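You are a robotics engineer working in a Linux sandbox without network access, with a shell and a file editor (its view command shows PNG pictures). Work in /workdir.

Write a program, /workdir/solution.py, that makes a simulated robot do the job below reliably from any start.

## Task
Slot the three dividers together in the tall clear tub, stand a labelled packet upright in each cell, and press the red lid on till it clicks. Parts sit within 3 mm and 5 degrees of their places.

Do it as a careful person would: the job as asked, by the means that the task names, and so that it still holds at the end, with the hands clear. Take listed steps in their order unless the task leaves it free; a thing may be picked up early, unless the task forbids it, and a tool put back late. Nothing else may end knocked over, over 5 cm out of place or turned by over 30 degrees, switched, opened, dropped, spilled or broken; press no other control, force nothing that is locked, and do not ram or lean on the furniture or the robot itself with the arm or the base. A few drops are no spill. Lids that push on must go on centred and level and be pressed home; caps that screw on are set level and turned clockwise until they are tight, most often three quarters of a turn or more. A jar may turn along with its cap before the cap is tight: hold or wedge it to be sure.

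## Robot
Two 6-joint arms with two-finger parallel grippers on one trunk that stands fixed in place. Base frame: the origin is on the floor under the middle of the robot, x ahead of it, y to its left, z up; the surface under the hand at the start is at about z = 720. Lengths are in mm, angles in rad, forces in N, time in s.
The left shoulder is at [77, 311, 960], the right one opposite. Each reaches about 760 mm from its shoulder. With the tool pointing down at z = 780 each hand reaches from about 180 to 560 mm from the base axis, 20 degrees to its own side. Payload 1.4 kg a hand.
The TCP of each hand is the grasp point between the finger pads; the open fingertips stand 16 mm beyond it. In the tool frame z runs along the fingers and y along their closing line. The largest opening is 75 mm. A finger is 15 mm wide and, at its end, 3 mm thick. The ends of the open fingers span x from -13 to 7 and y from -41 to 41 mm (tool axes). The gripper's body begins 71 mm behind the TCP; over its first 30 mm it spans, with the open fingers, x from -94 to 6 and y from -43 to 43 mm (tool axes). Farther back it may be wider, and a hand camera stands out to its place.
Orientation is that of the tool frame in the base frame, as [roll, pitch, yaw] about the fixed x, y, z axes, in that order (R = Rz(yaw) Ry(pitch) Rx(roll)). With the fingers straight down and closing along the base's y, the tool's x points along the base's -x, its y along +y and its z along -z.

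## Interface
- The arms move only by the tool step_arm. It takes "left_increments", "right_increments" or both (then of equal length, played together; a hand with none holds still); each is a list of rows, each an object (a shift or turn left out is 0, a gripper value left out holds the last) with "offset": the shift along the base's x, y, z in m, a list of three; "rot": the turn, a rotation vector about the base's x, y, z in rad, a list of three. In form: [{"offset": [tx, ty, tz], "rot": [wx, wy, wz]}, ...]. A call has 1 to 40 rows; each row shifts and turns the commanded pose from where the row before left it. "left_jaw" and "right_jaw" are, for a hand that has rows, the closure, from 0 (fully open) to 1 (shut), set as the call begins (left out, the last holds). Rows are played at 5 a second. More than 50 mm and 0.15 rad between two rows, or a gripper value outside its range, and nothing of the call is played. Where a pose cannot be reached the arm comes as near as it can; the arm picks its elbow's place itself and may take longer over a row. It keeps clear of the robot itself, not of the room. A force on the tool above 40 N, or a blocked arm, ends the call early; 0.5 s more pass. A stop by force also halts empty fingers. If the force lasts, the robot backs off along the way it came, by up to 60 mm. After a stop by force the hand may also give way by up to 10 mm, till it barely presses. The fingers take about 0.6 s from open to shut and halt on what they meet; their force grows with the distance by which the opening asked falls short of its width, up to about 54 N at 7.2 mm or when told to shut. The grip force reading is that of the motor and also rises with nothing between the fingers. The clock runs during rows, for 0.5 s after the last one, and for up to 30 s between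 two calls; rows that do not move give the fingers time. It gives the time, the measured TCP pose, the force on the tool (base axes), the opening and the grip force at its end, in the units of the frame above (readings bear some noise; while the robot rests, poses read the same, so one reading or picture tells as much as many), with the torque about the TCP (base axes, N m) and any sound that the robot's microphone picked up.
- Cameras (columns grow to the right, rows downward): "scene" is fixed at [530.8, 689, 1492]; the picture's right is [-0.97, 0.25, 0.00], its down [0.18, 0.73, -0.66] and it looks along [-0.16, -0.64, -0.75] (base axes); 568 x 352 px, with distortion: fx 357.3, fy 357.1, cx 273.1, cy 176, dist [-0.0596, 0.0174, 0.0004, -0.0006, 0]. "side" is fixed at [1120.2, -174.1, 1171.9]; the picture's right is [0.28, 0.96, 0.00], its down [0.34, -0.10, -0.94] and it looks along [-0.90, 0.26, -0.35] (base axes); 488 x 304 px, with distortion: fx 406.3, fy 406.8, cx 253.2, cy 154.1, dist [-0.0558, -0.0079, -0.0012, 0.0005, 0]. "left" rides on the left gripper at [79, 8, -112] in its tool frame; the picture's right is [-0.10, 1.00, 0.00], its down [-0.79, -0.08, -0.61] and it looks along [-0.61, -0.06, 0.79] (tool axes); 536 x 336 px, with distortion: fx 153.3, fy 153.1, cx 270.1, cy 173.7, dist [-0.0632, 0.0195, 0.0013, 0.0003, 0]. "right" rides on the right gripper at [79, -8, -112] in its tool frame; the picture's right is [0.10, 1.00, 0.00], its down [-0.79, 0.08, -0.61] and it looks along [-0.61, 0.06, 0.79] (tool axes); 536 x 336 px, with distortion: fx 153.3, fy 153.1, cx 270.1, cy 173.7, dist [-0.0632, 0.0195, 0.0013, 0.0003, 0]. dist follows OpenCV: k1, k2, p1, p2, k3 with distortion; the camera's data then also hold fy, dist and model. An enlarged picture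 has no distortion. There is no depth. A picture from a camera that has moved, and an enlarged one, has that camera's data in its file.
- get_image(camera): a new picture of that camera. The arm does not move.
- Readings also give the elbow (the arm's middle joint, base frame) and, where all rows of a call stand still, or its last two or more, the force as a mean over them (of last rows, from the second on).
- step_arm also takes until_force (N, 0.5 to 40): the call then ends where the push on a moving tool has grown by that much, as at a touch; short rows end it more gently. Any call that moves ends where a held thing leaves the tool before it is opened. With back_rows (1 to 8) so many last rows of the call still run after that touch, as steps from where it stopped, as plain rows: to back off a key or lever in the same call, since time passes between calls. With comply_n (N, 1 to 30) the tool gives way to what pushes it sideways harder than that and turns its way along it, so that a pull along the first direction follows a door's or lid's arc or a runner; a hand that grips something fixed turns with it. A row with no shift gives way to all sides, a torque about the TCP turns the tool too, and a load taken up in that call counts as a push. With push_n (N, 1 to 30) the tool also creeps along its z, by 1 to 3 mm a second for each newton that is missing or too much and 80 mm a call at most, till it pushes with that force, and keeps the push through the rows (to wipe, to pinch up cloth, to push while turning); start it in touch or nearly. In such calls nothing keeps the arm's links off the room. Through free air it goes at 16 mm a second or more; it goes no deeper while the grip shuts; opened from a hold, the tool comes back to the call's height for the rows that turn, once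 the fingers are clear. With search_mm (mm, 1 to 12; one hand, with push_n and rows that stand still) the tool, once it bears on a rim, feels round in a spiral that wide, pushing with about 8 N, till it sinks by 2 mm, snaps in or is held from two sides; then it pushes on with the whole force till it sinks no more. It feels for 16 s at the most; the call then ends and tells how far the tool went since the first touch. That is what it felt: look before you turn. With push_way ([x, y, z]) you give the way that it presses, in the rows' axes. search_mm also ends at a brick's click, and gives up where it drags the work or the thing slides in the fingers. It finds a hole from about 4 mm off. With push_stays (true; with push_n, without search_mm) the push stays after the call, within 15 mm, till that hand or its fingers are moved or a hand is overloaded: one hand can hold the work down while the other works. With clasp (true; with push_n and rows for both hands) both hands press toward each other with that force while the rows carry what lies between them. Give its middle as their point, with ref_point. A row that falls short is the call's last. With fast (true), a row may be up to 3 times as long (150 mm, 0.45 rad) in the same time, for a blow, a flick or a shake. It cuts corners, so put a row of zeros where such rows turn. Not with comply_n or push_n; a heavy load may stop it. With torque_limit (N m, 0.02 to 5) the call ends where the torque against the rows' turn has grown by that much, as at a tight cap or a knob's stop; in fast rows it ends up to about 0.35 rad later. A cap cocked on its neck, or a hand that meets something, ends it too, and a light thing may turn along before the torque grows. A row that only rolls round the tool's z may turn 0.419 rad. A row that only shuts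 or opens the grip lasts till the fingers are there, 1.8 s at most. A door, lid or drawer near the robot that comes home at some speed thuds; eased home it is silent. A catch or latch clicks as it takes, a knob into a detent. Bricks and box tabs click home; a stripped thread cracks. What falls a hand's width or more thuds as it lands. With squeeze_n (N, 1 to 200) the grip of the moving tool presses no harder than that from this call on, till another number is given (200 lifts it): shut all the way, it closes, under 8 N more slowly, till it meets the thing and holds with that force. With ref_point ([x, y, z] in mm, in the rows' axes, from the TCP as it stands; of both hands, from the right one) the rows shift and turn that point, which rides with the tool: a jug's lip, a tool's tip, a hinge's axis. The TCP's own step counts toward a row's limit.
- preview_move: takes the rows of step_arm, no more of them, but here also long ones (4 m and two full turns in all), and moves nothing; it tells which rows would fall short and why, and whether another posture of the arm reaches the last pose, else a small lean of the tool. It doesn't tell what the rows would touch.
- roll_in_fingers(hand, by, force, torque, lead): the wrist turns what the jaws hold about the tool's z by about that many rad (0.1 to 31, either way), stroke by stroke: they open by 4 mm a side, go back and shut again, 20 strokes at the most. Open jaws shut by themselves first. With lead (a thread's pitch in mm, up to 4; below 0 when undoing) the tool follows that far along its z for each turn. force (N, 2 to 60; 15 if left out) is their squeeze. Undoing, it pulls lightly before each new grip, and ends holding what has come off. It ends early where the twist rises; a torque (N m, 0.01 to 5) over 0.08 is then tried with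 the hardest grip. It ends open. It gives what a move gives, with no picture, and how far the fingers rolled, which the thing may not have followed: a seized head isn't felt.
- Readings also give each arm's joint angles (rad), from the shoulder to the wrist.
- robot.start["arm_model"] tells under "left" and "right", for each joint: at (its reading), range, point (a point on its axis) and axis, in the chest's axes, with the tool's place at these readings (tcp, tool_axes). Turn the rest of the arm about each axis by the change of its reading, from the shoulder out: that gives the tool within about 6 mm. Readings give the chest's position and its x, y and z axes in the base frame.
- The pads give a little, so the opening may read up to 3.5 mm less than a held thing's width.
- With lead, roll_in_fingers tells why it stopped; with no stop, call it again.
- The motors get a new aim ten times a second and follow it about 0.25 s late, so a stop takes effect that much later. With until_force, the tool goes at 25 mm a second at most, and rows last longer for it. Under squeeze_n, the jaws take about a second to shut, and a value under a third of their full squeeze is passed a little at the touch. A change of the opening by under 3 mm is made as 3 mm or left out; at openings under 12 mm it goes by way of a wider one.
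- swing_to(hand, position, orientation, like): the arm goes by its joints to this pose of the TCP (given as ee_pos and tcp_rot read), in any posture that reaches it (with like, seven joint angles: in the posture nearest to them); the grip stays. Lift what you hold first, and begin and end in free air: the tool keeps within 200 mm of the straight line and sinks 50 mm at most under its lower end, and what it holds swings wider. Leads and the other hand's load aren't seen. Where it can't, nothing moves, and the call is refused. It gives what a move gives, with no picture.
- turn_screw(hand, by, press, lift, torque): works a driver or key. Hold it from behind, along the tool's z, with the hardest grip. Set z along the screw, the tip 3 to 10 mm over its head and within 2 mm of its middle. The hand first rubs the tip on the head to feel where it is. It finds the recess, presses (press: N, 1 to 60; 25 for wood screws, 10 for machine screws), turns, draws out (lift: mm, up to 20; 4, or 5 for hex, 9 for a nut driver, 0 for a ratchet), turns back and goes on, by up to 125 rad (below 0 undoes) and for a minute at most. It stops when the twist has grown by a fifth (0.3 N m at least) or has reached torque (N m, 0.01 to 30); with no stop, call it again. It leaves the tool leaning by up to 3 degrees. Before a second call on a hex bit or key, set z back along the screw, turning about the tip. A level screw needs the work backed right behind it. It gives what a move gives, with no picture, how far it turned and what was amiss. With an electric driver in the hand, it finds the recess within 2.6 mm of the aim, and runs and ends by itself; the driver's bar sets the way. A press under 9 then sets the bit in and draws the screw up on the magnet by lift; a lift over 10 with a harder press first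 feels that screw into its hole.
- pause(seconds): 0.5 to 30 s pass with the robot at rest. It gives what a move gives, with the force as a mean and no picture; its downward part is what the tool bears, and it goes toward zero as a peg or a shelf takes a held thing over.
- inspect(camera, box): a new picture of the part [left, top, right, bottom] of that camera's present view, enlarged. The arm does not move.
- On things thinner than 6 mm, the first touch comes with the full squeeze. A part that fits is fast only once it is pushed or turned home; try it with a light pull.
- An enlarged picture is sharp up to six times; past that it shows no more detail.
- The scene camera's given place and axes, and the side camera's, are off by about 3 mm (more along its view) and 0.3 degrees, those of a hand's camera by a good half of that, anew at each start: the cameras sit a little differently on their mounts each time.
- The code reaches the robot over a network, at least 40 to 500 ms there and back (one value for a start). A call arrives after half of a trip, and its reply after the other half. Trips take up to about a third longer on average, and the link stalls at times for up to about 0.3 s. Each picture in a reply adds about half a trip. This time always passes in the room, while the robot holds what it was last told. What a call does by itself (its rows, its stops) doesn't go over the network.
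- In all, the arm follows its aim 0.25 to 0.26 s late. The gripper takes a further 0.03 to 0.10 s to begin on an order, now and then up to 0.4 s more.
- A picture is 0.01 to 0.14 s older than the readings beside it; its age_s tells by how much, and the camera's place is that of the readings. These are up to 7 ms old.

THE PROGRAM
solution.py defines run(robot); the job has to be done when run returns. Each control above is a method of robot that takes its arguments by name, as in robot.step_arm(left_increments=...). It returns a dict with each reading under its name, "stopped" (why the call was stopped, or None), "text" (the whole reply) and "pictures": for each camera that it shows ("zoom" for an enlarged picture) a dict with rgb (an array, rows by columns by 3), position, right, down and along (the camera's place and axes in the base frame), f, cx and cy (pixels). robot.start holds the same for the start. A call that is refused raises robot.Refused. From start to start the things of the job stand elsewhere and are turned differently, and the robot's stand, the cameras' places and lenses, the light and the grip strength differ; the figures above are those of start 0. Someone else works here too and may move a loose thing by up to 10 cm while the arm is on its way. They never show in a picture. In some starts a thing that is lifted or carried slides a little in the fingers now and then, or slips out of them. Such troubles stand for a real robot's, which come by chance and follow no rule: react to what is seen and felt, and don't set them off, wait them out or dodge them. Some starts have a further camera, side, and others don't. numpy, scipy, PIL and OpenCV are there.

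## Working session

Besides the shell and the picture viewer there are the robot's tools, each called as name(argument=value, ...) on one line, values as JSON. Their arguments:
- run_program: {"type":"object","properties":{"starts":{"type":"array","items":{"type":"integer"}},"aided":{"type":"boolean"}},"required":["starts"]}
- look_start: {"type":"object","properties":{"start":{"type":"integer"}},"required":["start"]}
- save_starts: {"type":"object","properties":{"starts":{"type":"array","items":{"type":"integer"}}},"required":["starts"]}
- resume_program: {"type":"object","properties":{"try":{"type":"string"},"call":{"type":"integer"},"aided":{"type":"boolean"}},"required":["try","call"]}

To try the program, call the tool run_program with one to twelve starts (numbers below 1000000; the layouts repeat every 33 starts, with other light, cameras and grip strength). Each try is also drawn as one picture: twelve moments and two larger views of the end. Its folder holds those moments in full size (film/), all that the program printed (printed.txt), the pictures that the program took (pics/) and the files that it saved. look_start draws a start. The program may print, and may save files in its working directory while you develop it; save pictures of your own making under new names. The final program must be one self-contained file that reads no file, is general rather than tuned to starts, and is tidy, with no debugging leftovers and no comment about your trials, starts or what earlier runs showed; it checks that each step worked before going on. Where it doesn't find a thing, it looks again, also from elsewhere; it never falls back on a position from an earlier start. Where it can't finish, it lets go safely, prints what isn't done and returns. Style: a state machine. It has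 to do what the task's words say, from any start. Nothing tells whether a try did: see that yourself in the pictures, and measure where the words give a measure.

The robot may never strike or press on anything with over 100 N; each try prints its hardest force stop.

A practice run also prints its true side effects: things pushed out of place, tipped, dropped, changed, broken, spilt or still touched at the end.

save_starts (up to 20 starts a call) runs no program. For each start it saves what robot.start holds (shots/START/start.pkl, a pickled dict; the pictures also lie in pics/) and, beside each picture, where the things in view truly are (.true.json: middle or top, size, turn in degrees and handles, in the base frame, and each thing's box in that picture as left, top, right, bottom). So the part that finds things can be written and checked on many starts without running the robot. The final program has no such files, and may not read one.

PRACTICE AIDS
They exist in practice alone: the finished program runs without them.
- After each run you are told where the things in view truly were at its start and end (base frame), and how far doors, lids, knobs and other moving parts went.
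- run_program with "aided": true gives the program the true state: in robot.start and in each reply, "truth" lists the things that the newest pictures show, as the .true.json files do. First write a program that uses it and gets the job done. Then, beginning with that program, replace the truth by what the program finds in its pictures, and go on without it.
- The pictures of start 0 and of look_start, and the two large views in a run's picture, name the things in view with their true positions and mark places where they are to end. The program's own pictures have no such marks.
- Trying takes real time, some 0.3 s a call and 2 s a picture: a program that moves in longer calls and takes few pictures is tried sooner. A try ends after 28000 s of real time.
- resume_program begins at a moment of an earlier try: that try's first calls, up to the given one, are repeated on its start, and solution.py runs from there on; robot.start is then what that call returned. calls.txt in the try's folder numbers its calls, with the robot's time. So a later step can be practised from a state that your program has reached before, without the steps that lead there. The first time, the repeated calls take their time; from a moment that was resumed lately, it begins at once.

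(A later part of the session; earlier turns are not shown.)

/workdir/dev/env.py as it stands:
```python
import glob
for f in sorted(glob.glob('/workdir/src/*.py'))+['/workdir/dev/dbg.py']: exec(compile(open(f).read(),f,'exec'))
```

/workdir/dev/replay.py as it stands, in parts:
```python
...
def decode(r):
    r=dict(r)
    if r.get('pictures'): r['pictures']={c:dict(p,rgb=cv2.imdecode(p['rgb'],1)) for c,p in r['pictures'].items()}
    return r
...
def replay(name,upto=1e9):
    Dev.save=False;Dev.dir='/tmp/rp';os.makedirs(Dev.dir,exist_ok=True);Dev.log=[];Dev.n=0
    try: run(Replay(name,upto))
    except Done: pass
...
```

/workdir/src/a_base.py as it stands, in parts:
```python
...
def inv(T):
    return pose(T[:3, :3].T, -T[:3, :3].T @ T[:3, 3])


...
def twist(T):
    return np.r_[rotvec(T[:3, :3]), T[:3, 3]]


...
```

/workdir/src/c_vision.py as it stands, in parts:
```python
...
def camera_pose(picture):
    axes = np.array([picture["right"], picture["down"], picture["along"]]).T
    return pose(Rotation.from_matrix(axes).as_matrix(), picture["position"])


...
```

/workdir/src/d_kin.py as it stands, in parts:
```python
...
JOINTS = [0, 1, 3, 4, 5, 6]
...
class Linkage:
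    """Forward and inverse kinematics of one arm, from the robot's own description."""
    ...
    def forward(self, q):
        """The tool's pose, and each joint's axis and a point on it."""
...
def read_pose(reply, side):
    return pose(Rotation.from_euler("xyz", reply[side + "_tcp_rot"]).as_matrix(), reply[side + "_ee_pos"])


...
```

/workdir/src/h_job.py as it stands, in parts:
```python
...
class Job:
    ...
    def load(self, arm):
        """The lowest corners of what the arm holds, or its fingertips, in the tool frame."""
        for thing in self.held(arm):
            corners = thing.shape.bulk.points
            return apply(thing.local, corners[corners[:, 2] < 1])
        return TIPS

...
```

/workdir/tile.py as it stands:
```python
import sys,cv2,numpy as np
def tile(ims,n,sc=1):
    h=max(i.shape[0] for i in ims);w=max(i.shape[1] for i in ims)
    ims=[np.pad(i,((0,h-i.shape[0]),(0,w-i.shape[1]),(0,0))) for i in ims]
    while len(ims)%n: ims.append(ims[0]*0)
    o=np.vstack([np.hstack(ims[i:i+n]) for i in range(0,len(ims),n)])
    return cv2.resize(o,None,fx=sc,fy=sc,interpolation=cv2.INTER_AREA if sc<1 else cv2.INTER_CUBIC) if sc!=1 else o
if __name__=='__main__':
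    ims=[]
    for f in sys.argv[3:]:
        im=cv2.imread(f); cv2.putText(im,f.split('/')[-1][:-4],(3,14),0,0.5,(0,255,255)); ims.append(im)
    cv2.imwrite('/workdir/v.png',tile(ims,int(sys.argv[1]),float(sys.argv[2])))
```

```bash
cd /workdir && sed -n '13,62p' runs/011_start2/printed.txt | sed 's/ tilt [0-9.]*\/[0-9]*//g; s/ yaw [-0-9.]*//g' | cut -c1-170 | awk 'NR<5||NR>11'; cat > cut.py <<'E'
import sys,cv2,glob
from tile import tile
d=sys.argv[1] if sys.argv[1][0]=='/' else glob.glob('/workdir/runs/'+sys.argv[1]+('' if '_' in sys.argv[1] else '*'))[0];ims=[]
for a in sys.argv[4:]:
    n=int(a.rstrip('abc'));im=cv2.imread(d+'/look%03d.jpg'%n);k=max(1,round(im.shape[1]/560));w=im.shape[1]//k
    ims+=[im[:,i*w:(i+1)*w] for i in range(k) if a[-1].isdigit() or 'abc'[i] in a]
cv2.imwrite('/workdir/v.png',tile(ims,int(sys.argv[2]),float(sys.argv[3])))
E
rm -f v.png; python3 cut.py 011 3 1 27 71 72
```

```text
  look 9 c23 0.7s short 0.71 (s0.75/17 r0.41/6) err [-4.4  0.7  0. ] | long d 0.85 (s0.81/17 r0.71/9) err [-3.7  0.9  0. ] | long d 0.84 (s0.83/19 r0.72/15) err [-4.1  1.
  look 10 c25 0.7s short 0.76 (s0.74/17 l0.62/10) err [-4.5  0.8  0. ] | long d 0.85 (s0.82/17 l0.74/15) err [-3.9  1.   0.1] | long d 0.86 (s0.83/19 l0.73/11) err [-4.4 
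  candidates 1.01(427,-88) 0.46(382,-38) 0.45(392,-193) 0.44(362,-78)
  look 11 c37 0.4s tub 0.75 (s0.59/300 r0.81/342 l0.85/193) err [-3.1  1.8 -0.3]
  look 19 c65 0.5s tub 0.76 (s0.65/265 l0.89/220) err [-2.1  1.6 -0.2] | short 0.76 (s0.78/29 l0.68/31) err [-2.2  1.   0.1] | long d 0.79 (s0.81/30 l0.61/14) err [-1.2  
CHOOSE c67 85s
APPROACH c67 85s short divider right cost 0.5 at [412.  61.] grasp [ 0.  0. 60.] tilt 25 to [0. 0. 3.]
  look 20 c73 0.2s short 0.76 (s0.66/47 r0.82/49 l0.69/38) err [-2.   0.8  0.1]
GRIP c73 94s
  look 21 c77 0.2s short 0.72 (s0.59/36 r0.79/48 l0.66/37) err [-2.   0.8  0.1]
       settle 0.9 0.6 -> 0.9 0.6 in 0
       settle 1.0 0.4 -> 1.0 0.4 in 0
LIFT c79 100s
  look 22 c83 0.2s short 0.69 (s0.72/52 r0.78/42 l0.52/59) err [-0.9  1.2 -0.1]
       misfit [   0.7   -0.6  -16.3   13.8 -149.8   99.3] gap 2.3 F [-0.5, 1.1, -3.9] slid [-0.2  0.3  0.   0.9 -0.2 -2. ]
CARRY c83 105s
  look 23 c87 0.5s short 0.77 (s0.81/42 r0.80/38 l0.64/57) err [-2.4  1.3  0.3] | tub 0.75 (s0.55/259 r0.83/240 l0.88/224) err [-2.1  1.6 -0.2]
       misfit [  0.1  -0.4  -0.1   2.6   1.3 106.5] gap 2.3 F [4.6, 4.7, 0.1] slid [-0.2  0.4  0.   0.6 -0.2  0.1]
INSERT c87 112s
       settle 2.9 1.5 -> 0.7 3.5 in 4
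  look 24 c94 0.5s short 0.75 (s0.81/42 r0.78/38 l0.60/57) err [-1.9  1.3 -0. ] | tub 0.75 (s0.55/254 r0.83/235 l0.87/224) err [-2.   1.5 -0.2]
       misfit [ -0.   -0.    0.1  -0.    0.3 109.2] gap 2.3 F [-0.6, -0.2, -0.3] slid [-0.2  0.4  0.   0.9 -0.2  0.6]
       settle 2.0 -1.3 -> 0.7 -0.8 in 1
  look 25 c99 0.6s short 0.77 (s0.77/43 r0.77/39 l0.70/58) err [-2.2  1.5  0.2] | tub 0.74 (s0.58/274 r0.82/263 l0.85/197) err [-1.7  1.5 -0.2]
       misfit [ 0.1 -0.1  0.  -0.4  0.1 83.5] gap 2.3 F [1.4, -0.7, 0.7] slid [-0.2  0.4  0.   0.8 -0.2  0.4]
  look 26 c103 0.5s short 0.62 (s0.65/24 r0.55/10 l0.49/27) err [-1.9  1.9  0.3] | tub 0.73 (s0.56/208 r0.80/255 l0.83/161) err [-1.5  1.3 -0.2]
       misfit [ 0.1  0.   0.1 -0.6 -0.5  1.5] gap 2.3 F [2.1, -0.9, 5.6] slid [-0.2  0.5  0.   1.3 -0.2  0.5]
RELEASE c103 135s
  look 27 c109 0.5s short 0.74 (s0.72/33 r0.77/42 l0.60/34) err [-2.1  1.8  0.3] | tub 0.73 (s0.56/245 r0.80/287 l0.82/195) err [-1.6  1.2 -0.2]
       misfit [ 0.  -0.   0.1 -0.5 -0.6  1.5] gap 74.9 F [-0.8, 0.2, -2.9] slid 
CHOOSE c109 142s
APPROACH c109 142s long divider right cost 0.3 at [405.  34.] grasp [-24.   0.  60.] tilt 20 to [  0. -20.   3.]
  look 28 c114 0.3s long d 0.81 (s0.77/51 r0.84/39 l0.73/45) err [-1.3  0.9  0.2]
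GRIP c114 148s
  look 29 c118 0.3s long d 0.79 (s0.68/34 r0.84/43 l0.73/44) err [-1.6  1.1  0.2]
       settle 0.3 1.2 -> 0.3 1.2 in 0
       settle 0.4 1.5 -> 0.4 1.5 in 0
LIFT c120 155s
  look 30 c124 0.3s long d 0.72 (s0.73/49 r0.81/49 l0.57/64) err [-2.1  1.8  0.3]
       misfit [   0.    -1.1 -106.4 -123.1  -42.2  100.6] gap 2.3 F [-1.3, 0.0, -2.8] slid [-0.1  0.  -0.1 -1.5 -0.1 -2.1]
CARRY c124 160s
  look 31 c128 0.5s long d 0.71 (s0.54/57 r0.73/48 l0.83/37) err [-1.8  1.  -0.4] | tub 0.75 (s0.54/228 r0.85/146 l0.85/249) err [-1.9  1.4 -0.2]
       misfit [ -0.1  -0.   -0.1  -0.8   0.6 106.8] gap 2.3 F [0.2, 0.6, 2.1] slid [-0.1  0.1 -0.1 -0.9 -0.2 -1.6]
```

View /workdir/v.png

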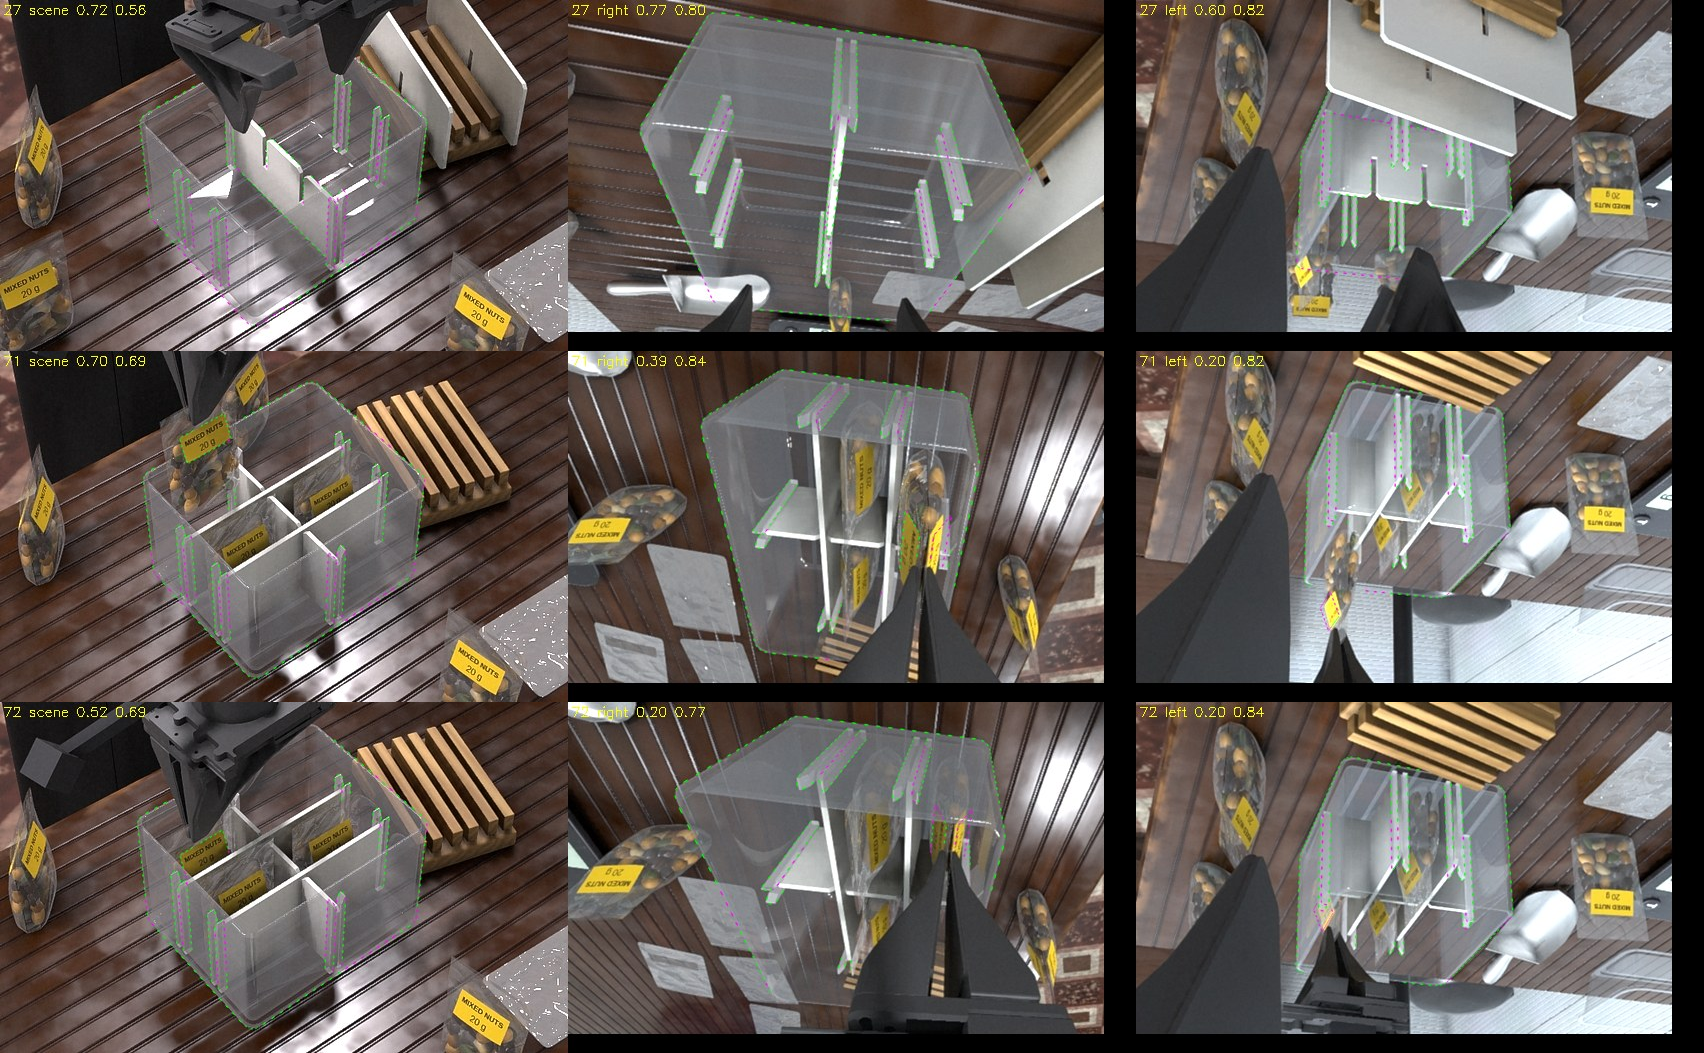

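```bash
cd /workdir && cat > t5.py <<'E'
exec(open('dev/replay.py').read().split("if __name__")[0])
log=pickle.load(open('runs/011_start2/log.pkl','rb'));M=pickle.load(open('runs/011_start2/moves.pkl','rb'));S=log[0][2]
K={h:Linkage(S['arm_model'][h],np.round(S['chest position'])) for h in('left','right')}
X=[];Y=[]
for h,q0,A,q,F,Tq,c in M:
    if h!='right':continue
    T,ax,pt=K[h].forward(q);tau=np.cross(ax,T[:3,3]-pt)@F/1000+ax@Tq;X.append(A[-1]-q);Y.append(tau)
    if 332<c<380: print(c,len(A),'lead0',((A[-1]-q0)*1e3).round().astype(int),'moved',((q-q0)*1e3).round(1),'lag',((A[-1]-q)*1e3).round().astype(int),'tau',tau.round(2))
X=np.array(X);Y=np.array(Y)
for j in range(6):
    p=np.polyfit(X[:,j],Y[:,j],1);print(j,p,(Y[:,j]-np.polyval(p,X[:,j])).std())
ims=[]
for c in(342,379):
    im=decode(log[c][2])['pictures']['zoom']['rgb'][...,::-1];ims.append(im if c==342 else cv2.resize(im[150:234,290:424],None,fx=4,fy=4,interpolation=0))
print(im[188,352:378].T)
cv2.imwrite('v.png',tile(ims+[cv2.imread('runs/011_start2/look066.jpg')[:,568:1104]],3))
E
rm -f v.png; python3 t5.py
```

```text
333 8 lead0 [  15   75   55 -103   14   13] moved [  6.6  51.3  46.1 -93.7   7.4   4.4] lag [ 9 24  9 -9  6  8] tau [-0.24 -0.91 -0.47  0.13  0.06 -0.05]
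334 4 lead0 [  9   0 -22  16 -18 -14] moved [ 1.3 -0.1 -3.1  9.9 -5.2 -9.9] lag [  7   0 -19   6 -13  -4] tau [-0.17  0.83  1.53  0.88  0.09  0.1 ]
335 4 lead0 [  1   0 -19 -13  -1  18] moved [-2.  -0.3 -0.3 -3.1  1.7  8.1] lag [  3   0 -19 -10  -2  10] tau [-0.13  0.85  1.18  0.62  0.07 -0.06]
336 4 lead0 [  9   0 -19   0 -14  -1] moved [ 2.6  0.7 -1.7  1.2 -1.  -0.4] lag [  7  -1 -17  -1 -13  -1] tau [-0.17  1.23  1.51  0.66  0.1   0.02]
337 4 lead0 [  0   0 -17 -12 -13  -1] moved [-1.2 -1.5  0.3 -2.   0.2 -1.1] lag [  1   1 -17 -10 -13   1] tau [-0.18  1.25  2.02  1.15  0.11  0.02]
338 4 lead0 [  0   0 -18  12 -13   1] moved [-0.8  1.4 -2.9  8.5  0.8  1. ] lag [  1  -1 -15   4 -14  -1] tau [-0.3   1.11  1.33  0.54  0.14  0.  ]
340 13 lead0 [   0 -144 -272  391    0    0] moved [   0.1 -128.5 -242.3  375.6    1.2    0. ] lag [  0 -16 -30  15  -1   0] tau [ 0.06  1.18  0.89  0.02 -0.02  0.02]
344 18 lead0 [ 704  -87  164  -52  -54 -792] moved [ 697.  -109.1  157.6  -44.8  -45.5 -780.8] lag [  7  22   6  -7  -8 -11] tau [-0.1  -0.59 -0.32  0.12  0.09  0.08]
348 4 lead0 [  0   0  31 -36  14   0] moved [ -2.1  -5.1  25.1 -27.6   5.4   0.2] lag [ 2  5  6 -9  8  0] tau [-0.4  -0.66 -1.1  -0.56  0.19 -0.14]
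349 4 lead0 [  0   1 -44  38 -16  -1] moved [ -1.2   0.1 -19.4  28.5  -4.4  -0. ] lag [  1   1 -25  10 -11   0] tau [-0.28  1.31  1.68  0.69  0.1   0.09]
350 4 lead0 [  0   1 -25   0   1   0] moved [-1.7  1.4 -3.6  1.5  0.4 -1.6] lag [  2  -1 -21  -2   0   1] tau [-0.15  0.79  0.91  0.35 -0.01  0.04]
351 4 lead0 [  0   0 -16 -18   0  12] moved [  1.4  -2.    3.3 -18.9   2.5   2.9] lag [ -1   2 -20   1  -2   9] tau [ 0.03  0.24  0.11 -0.03 -0.01 -0.09]
352 4 lead0 [  0  25  17   0 -14 -13] moved [-0.   2.9 17.2  0.4 -4.2 -5.7] lag [  0  22   0   0 -10  -7] tau [-0.12 -0.28  0.39  0.56  0.12  0.09]
356 4 lead0 [  9   0  19 -29  18  15] moved [  2.3  -4.6  12.3 -15.8   7.    9. ] lag [  6   5   7 -13  11   6] tau [-0.14 -0.14 -0.65 -0.51  0.07 -0.17]
357 4 lead0 [  0   0 -43  34 -13 -16] moved [ -0.6  -0.4 -10.3  15.7  -3.   -6. ] lag [  0   0 -33  18 -10 -10] tau [-0.19  1.32  1.36  0.37 -0.03  0.14]
358 4 lead0 [  0   0 -35  21  14  12] moved [-1.3 -0.  -8.9 10.4  2.6  0.6] lag [  1   0 -26  10  11  12] tau [-0.07  1.1   1.52  0.68 -0.13  0.09]
359 4 lead0 [  0   0 -26   0  -1   1] moved [-1.1  0.4 -1.1  0.1 -0.8  1. ] lag [  1   0 -25   0   0   0] tau [-0.03  0.85  1.37  0.69 -0.06  0.13]
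360 4 lead0 [  0   0 -23 -12   0   0] moved [ 1.4 -1.2  1.9 -8.4  1.2  0.1] lag [ -2   1 -25  -4  -1   0] tau [-0.02  1.01  1.27  0.56 -0.11  0.12]
364 4 lead0 [  0   0  25 -26  19   1] moved [ -1.5  -3.8  11.8 -12.9   9.1  -0.7] lag [  2   4  14 -14  10   2] tau [ 0.23 -1.   -1.42 -0.66 -0.05 -0.09]
365 4 lead0 [  0   0 -34  30 -14  13] moved [  0.3   0.5 -12.3  21.5  -3.5   0.5] lag [  0  -1 -22   9 -11  12] tau [ 0.17  0.88  1.34  0.65 -0.1   0.06]
366 4 lead0 [  0   0 -19 -15  13  12] moved [ 0.4 -1.1  0.7 -9.5  3.7  2.2] lag [  0   1 -20  -5  10  10] tau [ 0.15  0.69  0.92  0.43 -0.15  0.05]
367 4 lead0 [  0   1 -23  18 -14 -12] moved [-0.9 -0.9  0.8  9.4 -4.5 -3.6] lag [  1   1 -24   9 -10  -9] tau [-0.45  1.21  1.27  0.38  0.1   0.1 ]
368 4 lead0 [  0  25  19 -28  14  14] moved [  0.1   1.3  14.  -20.9   4.6   2.5] lag [ 0 24  5 -7 10 11] tau [ 0.01 -0.57 -0.39  0.06 -0.02 -0.03]
372 8 lead0 [   1   47  114 -141   14   12] moved [  -0.3   25.2  104.3 -128.6    3.7    0.1] lag [  1  22  10 -13  10  12] tau [ 0.2  -0.74 -0.62 -0.04 -0.06 -0.06]
373 4 lead0 [  9   0 -20  -1 -14  12] moved [ 3.6 -1.6 -0.2 -1.  -4.1  2.8] lag [  5   2 -19   0 -10   9] tau [-0.34  0.6   0.61  0.22  0.15 -0.03]
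374 4 lead0 [-14   0 -23  15  14 -13] moved [-6.8 -0.7 -2.   7.5  5.2 -4.2] lag [ -7   1 -21   8   8  -8] tau [-0.18  1.02  1.61  0.79 -0.1   0.15]
375 4 lead0 [  0   0 -23   0 -16  13] moved [ 1.6  0.2 -1.2  0.5 -4.4  1.7] lag [ -2   0 -21  -1 -11  12] tau [ 0.1   1.02  1.27  0.53 -0.1   0.08]
376 4 lead0 [ -1   0 -21 -11   1   1] moved [ 0.6  0.1 -0.1 -2.5  1.5 -0.2] lag [ -1   0 -21  -9  -1   1] tau [ 0.06  0.76  1.07  0.53 -0.07  0.05]
377 4 lead0 [ -1   0 -20   0  -1  12] moved [ 0.2  0.1 -0.6  0.4  0.1  1.2] lag [ -1   0 -19   0  -1  11] tau [ 0.14  0.66  0.49  0.07 -0.11 -0.05]
0 [-34.04  -0.05] 0.2592033495145785
1 [-29.75   0.33] 0.9291606838952259
2 [-73.99  -0.12] 0.7387858631788254
3 [24.72  0.31] 0.8298903243463173
4 [-1.79 -0.01] 0.11685733176407712
5 [-3.48  0.01] 0.13282985322370058
[[ 52  80  59  63  94 102  90  37  33  63  74  64  43  40  54  51  46  46  48  65  95 104 114 128 131 130]
 [ 64  86  64  66  95 103  92  46  60 124 171 180 159 156 179 185 184 186 185 185 180 146 125 129 128 127]
 [ 73  93  68  68  95 102  93  49  69 142 197 210 188 184 208 216 216 218 218 215 203 159 129 128 128 126]]
```

View /workdir/v.png

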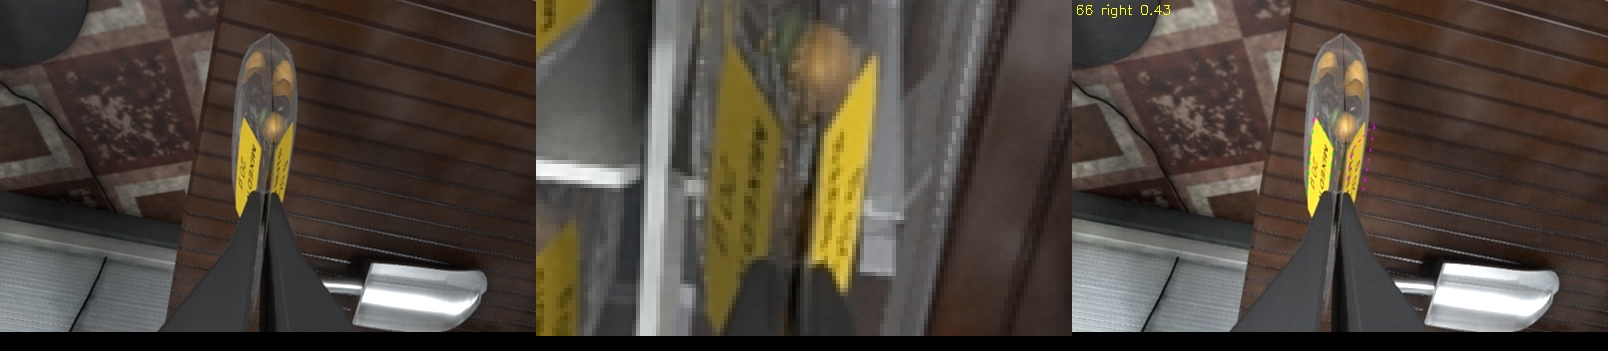

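```bash
cd /workdir && grep "packet" runs/011_start2/printed.txt | sed 's/ tilt [0-9.]*\/[0-9]*//g; s/|.*//' | cut -c1-110 | tail -26; rm -f v.png; python3 cut.py 011 4 .75 64b 65b 47b 48b 49b 54b 56b 57b
```

```text
  look 49 c233 0.8s packet 0.49 (s0.69/16 r0.37/28 l0.23/8) err [-3.6  1.4  1. ] yaw -0.3 
  look 50 c242 0.8s packet 0.48 (s0.69/16 r0.37/28 l0.20/9) err [-3.3  1.7  0.2] yaw -0.2 
  look 51 c246 0.8s packet 0.29 (s0.45/9 r0.13/24 l0.36/7) err [-1.6  1.2  1.1] yaw -0.3 
  look 52 c252 0.6s packet 0.63 (s0.60/11 r0.55/39 l0.64/9) err [-1.5  1.3  0.3] yaw 0.0 
APPROACH c252 341s packet right cost 0.0 at [ 513. -331.] grasp [ 0.  0. 88.] tilt 15 to [36.  0.  3.]
  look 53 c257 0.3s packet 0.81 (s0.35/3 r0.79/54 l0.76/13) err [-1.9  1.9  0.2] yaw 0.1
  look 54 c261 0.2s packet 0.82 (s0.00/0 r0.79/55 l0.76/13) err [-1.9  1.7  0.1] yaw 0.2
  look 55 c268 0.4s packet 0.54 (s0.00/0 r0.41/40 l0.75/13) err [-2.3  3.  -0.4] yaw 0.1
  look 56 c272 0.8s packet 0.46 (s0.69/15 r0.32/22 l0.24/11) err [-3.5  1.   0.6] yaw 0.0 
  look 57 c280 0.7s packet 0.46 (s0.70/15 r0.31/22 l0.23/11) err [-3.5  1.8  0.2] yaw -0.3 
  look 58 c288 0.8s packet 0.46 (s0.70/16 r0.31/22 l0.21/11) err [-3.4  1.9  0.7] yaw -0.3 
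  look 59 c297 0.7s packet 0.46 (s0.70/17 r0.32/22 l0.19/13) err [-3.4  1.8  0.6] yaw -0.2 
  look 60 c305 0.7s packet 0.46 (s0.70/17 r0.33/22 l0.19/13) err [-3.3  1.2  0.1] yaw -0.2 
  look 61 c313 0.8s packet 0.46 (s0.70/17 r0.33/22 l0.17/13) err [-3.   1.8  0. ] yaw -0.3 
  look 62 c317 0.7s packet 0.39 (s0.56/11 r0.27/19 l0.22/7) err [-3.2  1.   0.6] yaw -0.2 
  look 63 c323 0.6s packet 0.61 (s0.60/10 r0.55/31 l0.50/11) err [-2.6  1.1  0.5] yaw 0.0 
APPROACH c323 426s packet right cost 0.5 at [ 432. -364.] grasp [ 0.  0. 88.] tilt 5 to [-36.  39.   3.]
  look 64 c328 0.2s packet 0.81 (s0.00/0 r0.79/52 l0.68/10) err [-1.9  1.3 -0.2] yaw -0.4
  look 65 c332 0.2s packet 0.82 (s0.00/0 r0.80/53 l0.73/10) err [-1.4  2.4 -0.2] yaw -0.3
  look 66 c343 0.4s packet 0.54 (s0.00/0 r0.43/30 l0.71/9) err [-1.1  2.1  0. ] yaw -0.8
  look 67 c347 0.7s packet 0.50 (s0.70/18 r0.37/28 l0.24/9) err [-3.2  1.5  0.1] yaw -0.2 
  look 68 c355 0.5s packet 0.49 (s0.70/17 r0.37/28 l0.23/9) err [-2.5  1.8  0.9] yaw -1.0 
  look 69 c363 0.5s packet 0.52 (s0.70/17 r0.40/27 l0.23/9) err [-2.8  1.8  0.3] yaw -0.1 
  look 70 c371 0.5s packet 0.51 (s0.70/18 r0.39/27 l0.24/9) err [-3.1  2.   0.7] yaw -0.1 
  look 71 c380 0.6s packet 0.50 (s0.70/18 r0.39/27 l0.20/10) err [-3.2  1.4  0.7] yaw -0.2 
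  look 72 c384 0.8s MISSING packet 0.33 (s0.52/11 r0.20/23 l0.20/7) err [-2.4  1.1  1. ] yaw -0.1 
```

View /workdir/v.png

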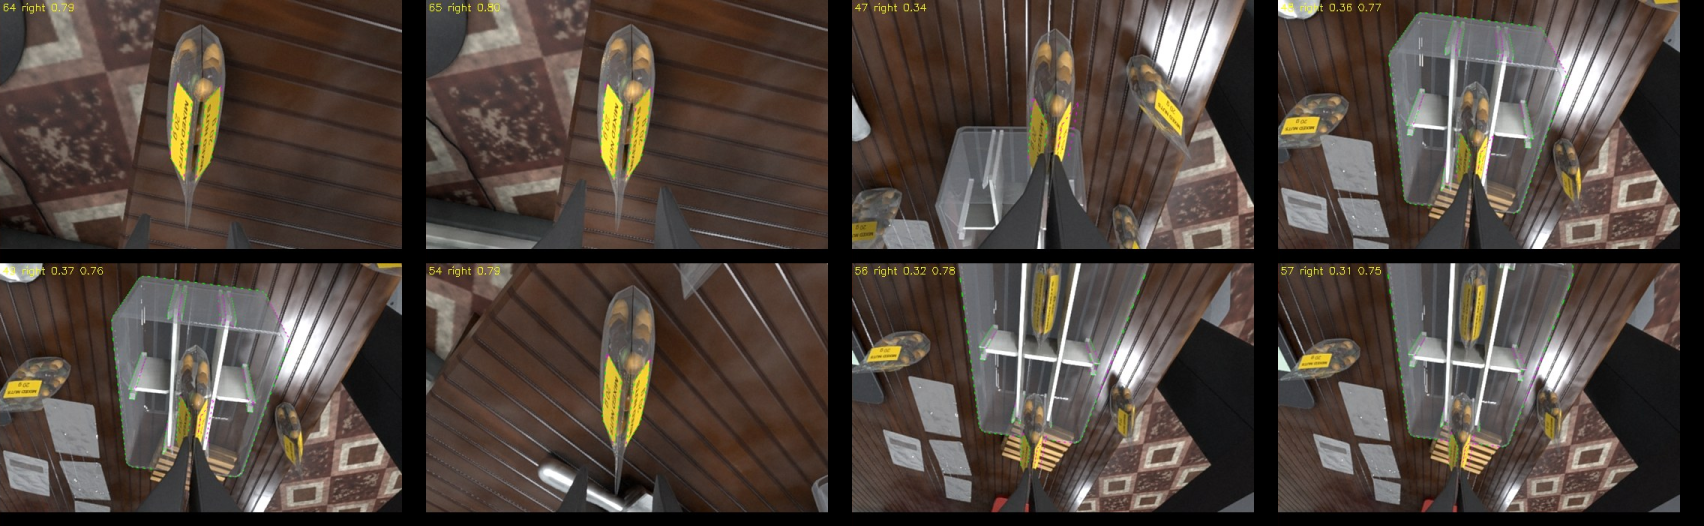

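```bash
cd /workdir && cat > t5.py <<'E'
exec(open('dev/replay.py').read().split("if __name__")[0])
log=pickle.load(open('runs/011_start2/log.pkl','rb'));M=pickle.load(open('runs/011_start2/moves.pkl','rb'));S=log[0][2]
K={h:Linkage(S['arm_model'][h],np.round(S['chest position'])) for h in('left','right')}
for c in range(373,378): r=log[c][2];print(r['right_joint angles'],r['right_ee_pos'],r['left_joint angles'],r['left_tcp_rot'],r['left_ee_pos'])
for h in K:
  E=[];C=[];C2=[]
  for n,k,r in log:
    if n!='inspect': T=K[h].forward(np.array(r[h+'_joint angles'])[JOINTS])[0];R=read_pose(r,h);E.append(twist(inv(T)@R)/U)
    elif k['camera']==h: P=camera_pose(r['pictures']['zoom']);C.append(inv(T)@P);C2.append(inv(R)@P)
  print(h,np.mean(E,0),np.std(E,0))
  for c in(C,C2): d=[twist(x@inv(c[0]))/U for x in c];print(np.std(d,0))
  m=inv(read_pose(S,h))@camera_pose(S['pictures'][h]);print('start mount vs mean',np.mean([twist(x@inv(m))/U for x in C],0))
print(log[379][2]['pictures']['zoom']['position'],list(log[379][2]['pictures']['zoom']['along']));print(log[381][2]['text'][:900])
E
python3 t5.py
```

```text
[0.543, 0.456, 0.0, 1.646, 0.984, 1.494, -1.019] [388.1, -131.1, 881.2] [-0.391, -0.131, 0.0, 1.798, 1.471, 1.079, -1.449] [-3.079, 0.489, 2.099] [288.6, 350.7, 1016.6]
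[0.534, 0.457, 0.0, 1.642, 0.993, 1.499, -1.023] [388.9, -134.7, 882.1] [-0.391, -0.131, 0.0, 1.798, 1.471, 1.079, -1.449] [-3.079, 0.489, 2.099] [288.6, 350.7, 1016.6]
[0.536, 0.456, 0.0, 1.642, 0.993, 1.496, -1.021] [388.4, -133.4, 882.2] [-0.391, -0.131, 0.0, 1.798, 1.471, 1.079, -1.449] [-3.079, 0.489, 2.099] [288.6, 350.7, 1016.6]
[0.538, 0.456, 0.0, 1.641, 0.991, 1.497, -1.021] [389.0, -133.1, 882.2] [-0.391, -0.131, 0.0, 1.798, 1.471, 1.079, -1.449] [-3.079, 0.489, 2.099] [288.6, 350.7, 1016.6]
[0.538, 0.456, 0.0, 1.641, 0.991, 1.497, -1.021] [389.0, -133.0, 882.3] [-0.391, -0.131, 0.0, 1.798, 1.471, 1.079, -1.449] [-3.08, 0.489, 2.099] [288.6, 350.7, 1016.6]
left [ 0.01 -0.   -0.01 -0.04 -0.07  0.08] [0.06 0.05 0.05 0.22 0.22 0.23]
[0.08 0.05 0.06 0.27 0.37 0.31]
[0.08 0.04 0.06 0.25 0.3  0.28]
start mount vs mean [ 0.1  -0.06 -0.02 -0.14 -0.03  0.08]
right [-0.01 -0.01 -0.01 -0.02 -0.    0.01] [0.07 0.05 0.05 0.24 0.27 0.27]
[0.08 0.07 0.07 0.51 0.42 0.35]
[0.06 0.07 0.05 0.45 0.4  0.26]
start mount vs mean [-0.08 -0.03 -0.04 -1.13 -0.14  0.13]
[ 395.1 -221.4  988. ] [np.float64(-0.047), np.float64(0.6791), np.float64(-0.7326)]
clock: 530.7
left_ee_pos: [288.5, 350.7, 1016.6]
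left_tcp_rot: [-3.08, 0.489, 2.099]
left_wrist_force: [0.2, 0.8, -0.1]
left_ft_torque: [0.03, -0.02, -0.07]
left_finger_gap: 74.9
left_grasp_force: 0.0
left_joint angles: [-0.391, -0.131, 0.0, 1.798, 1.471, 1.079, -1.449]
left_elbow: [46.9, 295.1, 1222.1]
right_ee_pos: [387.1, -132.2, 810.9]
right_tcp_rot: [-3.137, 0.084, -1.576]
right_wrist_force: [1.4, 0.9, 5.2]
right_ft_torque: [0.11, 0.16, 0.09]
right_finger_gap: 2.0
right_grasp_force: 20.7
right_joint angles: [0.545, 0.564, 0.0, 1.782, 0.747, 1.503, -1.019]
right_elbow: [198.0, -216.0, 1182.9]
right joints allow a turn about the tool's z of: [3.142, -1.047]
chest position: [0.0, -0.2, 959.8]
chest axes: [[1.0, 0.0, 0.0001], [0.0, 1.0, 0.0], [-0.0001, 0.0, 1.0]]
```

```bash
cd /workdir && wc -l src/*.py dev/*.py && cat build.sh ed.py && cat src/a_base.py src/b_shapes.py
```

```text
   74 src/a_base.py
  157 src/b_shapes.py
  299 src/c_vision.py
   84 src/d_kin.py
  151 src/e_arm.py
  169 src/f_world.py
  130 src/g_plan.py
  207 src/h_job.py
   19 dev/dbg.py
    2 dev/env.py
   29 dev/exp0.py
   22 dev/exp1.py
   67 dev/hook.py
   34 dev/kin0.py
   32 dev/replay.py
 1476 total
#!/bin/bash
cd /workdir
if [ "$1" = final ]; then cat src/*.py > solution.py; else cat src/*.py dev/dbg.py dev/hook.py $1 > solution.py; fi
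python3 -c "import ast;ast.parse(open('solution.py').read())" && wc -l solution.py
def edit(f,*pairs):
    s=open('/workdir/'+f).read()
    for p in pairs:
        if len(p)==2:
            assert p[0] in s,('missing',f,p[0]);s=s.replace(*p)
        else:
            a=s.index(p[0]);b=s.index(p[1],a) if p[1] else len(s);s=s[:a]+p[2]+s[b:]
    open('/workdir/'+f,'w').write(s)
import math
from collections import Counter, namedtuple
from functools import lru_cache
from itertools import product

import cv2
import numpy as np
from scipy.linalg import block_diag
from scipy.optimize import linear_sum_assignment
from scipy.spatial import ConvexHull
from scipy.spatial.transform import Rotation

# ---------------------------------------------------------------- rigid motions (mm, rad)

DEG = math.pi / 180


def rot(vector):
    return cv2.Rodrigues(np.array(vector, float))[0]


def rotvec(R):
    return Rotation.from_matrix(R).as_rotvec()


def pose(R, p):
    T = np.eye(4)
    T[:3, :3], T[:3, 3] = R, p
    return T


def shift(x=0.0, y=0.0, z=0.0):
    return pose(np.eye(3), (x, y, z))


def turn(x=0.0, y=0.0, z=0.0):
    return pose(rot((x, y, z)), (0, 0, 0))


def inv(T):
    return pose(T[:3, :3].T, -T[:3, :3].T @ T[:3, 3])


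def apply(T, points):
    return np.asarray(points, float) @ T[:3, :3].T + T[:3, 3]


def twist(T):
    return np.r_[rotvec(T[:3, :3]), T[:3, 3]]


def untwist(x):
    return pose(rot(x[:3]), x[3:])


def yaw_of(T):
    return math.atan2(T[1, 0], T[0, 0])


def tilt_of(T):
    return math.acos(np.clip(T[2, 2], -1, 1))


def upright(x, y, z, yaw):
    return shift(x, y, z) @ turn(z=yaw)


def norm(v):
    return np.linalg.norm(v, axis=-1)


def wrap(angle, period=2 * math.pi):
    return (angle + period / 2) % period - period / 2


# ---------------------------------------------------------------- shapes

class Solid:
    """A convex body, for sight lines and clearances."""

    def __init__(self, points):
        hull = ConvexHull(np.array(points, float))
        self.points = hull.points[hull.vertices]
        self.planes = np.unique(np.round(hull.equations, 5), axis=0)

    def gap(self, points):
        return (points @ self.planes[:, :3].T + self.planes[:, 3]).max(-1)


def hidden(solids, eye, points, margin):
    """Which points the solids, grown by margin, hide from the eye."""
    result = np.zeros(len(points), bool)
    for solid in solids:
        near = solid.planes[:, :3] @ eye + solid.planes[:, 3] - margin
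        rate = solid.planes[:, :3] @ (points - eye).T + 1e-9
        t = -near[:, None] / rate
        result |= np.where(rate < 0, t, 0).max(0).clip(0) < np.where(rate > 0, t, 1).min(0).clip(None, 1)
    return result


def box(x, y, z):
    return Solid(list(product(x, y, z)))


def loft(rings, step):
    """Edges of the body through rings of corners, each counter-clockwise as seen from the next.

    Each row is a short piece of edge: middle, half its run, and the normals of its two faces.
    """
    rings = np.array(rings, float)
    along = np.roll(rings, -1, 1) - rings
    sides = np.cross(along[:-1] + along[1:], np.diff(rings, axis=0))
    cap = np.cross(rings[0], np.roll(rings[0], -1, 0)).sum(0) * np.ones_like(rings[:1])
    faces = np.concatenate([-cap, sides, cap])
    faces /= norm(faces)[..., None]
    rows = []
    for k, i in product(range(len(rings)), range(rings.shape[1])):
        edges = [(along[k, i], faces[k, i], faces[k + 1, i])]
        if k + 1 < len(rings):
            run = rings[k + 1, i] - rings[k, i]
            if np.cross(faces[k + 1, i - 1], faces[k + 1, i]) @ run > 0:
                edges.append((run, faces[k + 1, i - 1], faces[k + 1, i]))
        for run, first, second in edges:
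            n = max(1, round(norm(run) / step))
            rows += [[rings[k, i] + run * (j + 0.5) / n, run / (2 * n), first, second] for j in range(n)]
    return np.array(rows)


def rounded(length, width, radius, z):
    angles = np.arange(4)[:, None] * math.pi / 2 + np.linspace(0, math.pi / 2, 4)
    signs = np.array([[1, 1], [-1, 1], [-1, -1], [1, -1]])
    return [(sx * (length / 2 - radius) + radius * math.cos(a), sy * (width / 2 - radius) + radius * math.sin(a), z)
            for (sx, sy), arc in zip(signs, angles) for a in arc]


def plate(outline, thickness, step):
    """Edges of an upright plate whose (x, z) outline runs counter-clockwise."""
    return loft([[(x, y, z) for x, z in outline] for y in (thickness / 2, -thickness / 2)], step)


def moved(T, edges):
    edges = edges @ T[:3, :3].T
    edges[:, 0] += T[:3, 3]
    return edges


def centred(length, width, top, bottom=0):
    return box((-length / 2, length / 2), (-width / 2, width / 2), (bottom, top))


def walls(length, width, top):
    """Points all over the upright sides of a box."""
    ring = [(x, s * width / 2) for s in (-1, 1) for x in np.linspace(-length / 2, length / 2, 2 + length // 6)]
    ring += [(s * length / 2, y) for s in (-1, 1) for y in np.linspace(-width / 2, width / 2, 2 + width // 6)[1:-1]]
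    return np.array([(x, y, z) for x, y in ring for z in np.arange(top, max(0, top - 60), -18)])


class Shape:
    """A part: its edges, the colour channel in which it outshines its ground, what it hides, and its skin.

    Its origin is the middle of its foot and x its length; half a turn about z leaves it the same.
    """

    def __init__(self, name, size, edges, channel, contrast, opaque, skin):
        self.name, (self.length, self.width, self.height) = name, size
        self.edges, self.channel, self.contrast = np.concatenate(edges), channel, contrast
        self.bulk, self.opaque, self.skin = centred(*size), opaque, np.concatenate(skin)


TABLE = 720
FLOOR, RIB_TOP, RIM, CHANNEL = 3, 79, 99.7, 19.5
HALF_TURNS = np.array([np.eye(4), turn(z=math.pi)])


def tub_shape():
    edges, ribs = [loft([rounded(142, 116, 5.7, 0), rounded(146, 120, 7.7, 3.7), rounded(146, 120, 7.7, RIM)], 7)], []
    section = [(2.3, FLOOR), (5.2, FLOOR), (5.2, RIB_TOP), (2.3, RIB_TOP - 5)]
    rib = plate(section, 5, 7)
    channels = [shift(y=54.5)] + [shift(67.5, y) @ turn(z=math.pi / 2) for y in (-CHANNEL, CHANNEL)]
    for side, channel, cheek in product(HALF_TURNS, channels, HALF_TURNS):
        T = side @ channel @ cheek
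        edges.append(moved(T, rib[rib[:, 0, 2] > FLOOR + 1]))
        ribs.append(Solid(apply(T, [(x, y, z) for x, z in section for y in (-2.5, 2.5)])))
    return Shape("tub", (146, 120, 100), edges, "pale", 8, ribs, [walls(142, 116, RIM)] + [r.points for r in ribs])


def divider_shape(name, length, lower_slots, upper_slots):
    def side(slots):
        notch = [(-4, 0), (-2.1, 3), (-2.1, 32), (2.1, 32), (2.1, 3), (4, 0)]
        return ([(3 - length / 2, 0)] + [(s + x, z) for s in slots for x, z in notch]
                + [(length / 2 - 3, 0), (length / 2, 3)])

    outline = side(lower_slots) + [(-x, 64 - z) for x, z in side(upper_slots)]
    return Shape(name, (length, 3, 64), [plate(outline, 3, 6)], "pale", 20,
                 [Solid([(x, y, z) for x, z in outline for y in (-1.5, 1.5)])], [walls(length, 3, 64)])


def packet_shape():
    corners = np.array([(-17.3, -9.5, 49.5), (17.3, -9.5, 49.5), (17.3, -2.7, 67.6), (-17.3, -2.7, 67.6)])
    label = loft([corners + (0, 0.02, 0), corners], 4)
    section = (9, 0), (12, 20), (11.5, 38), (9.5, 49.5), (1.1, 72)
    pouch = Solid([(x, s * y, z) for x in (-26, 26) for s in (-1, 1) for y, z in section])
    return Shape("packet", (58, 25, 88), [moved(T, label) for T in HALF_TURNS], "yellow", 25,
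                 [pouch, centred(52, 1, 84, 50)], [walls(58, 3, 88), walls(58, 25, 50)])


def lid_shape():
    slab = [rounded(153.7, 127.7, 10.7, 0), rounded(153.7, 127.7, 10.7, 11), rounded(151.5, 125.5, 9.6, 12.1)]
    return Shape("lid", (154, 128, 32), [loft(slab, 7)], "red", 15,
                 [Solid(np.concatenate(slab)), centred(70, 14, 32)], [walls(154, 128, 12), walls(70, 14, 32)])


TUB, PACKET, LID = tub_shape(), packet_shape(), lid_shape()
SHORT = divider_shape("short divider", 112, [], [-CHANNEL, CHANNEL])
LONG = divider_shape("long divider", 138, [0], [])
RACKED = [(SHORT, shift(z=14)), (LONG, shift(0, -28, 14)), (LONG, shift(0, 28, 14))]
SEATS = {SHORT: [upright(0, 0, FLOOR, math.pi / 2)],
         LONG: [shift(0, y, FLOOR) for y in (-CHANNEL, CHANNEL)],
         PACKET: [shift(x, y, FLOOR) for x in (-35.75, 35.75) for y in (-39, 0, 39)],
         LID: [shift(z=RIM - 9)]}


def rest_shape(dividers):
    """The wooden rest, known by the dividers (shape, pose) that stand in it."""
    wood = [centred(110, 80, 14)] + [box((-50, 50), (y - 8.3, y + 8.3), (14, 29)) for y in (-28, 0, 28)]
    return Shape("divider rest", (138, 80, 78), [LONG.edges[:0]] + [moved(T, shape.edges) for shape, T in dividers],
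                 "pale", 20, wood + [Solid(apply(T, shape.opaque[0].points)) for shape, T in dividers],
                 [walls(110, 80, 29)])


REST = rest_shape([])
```

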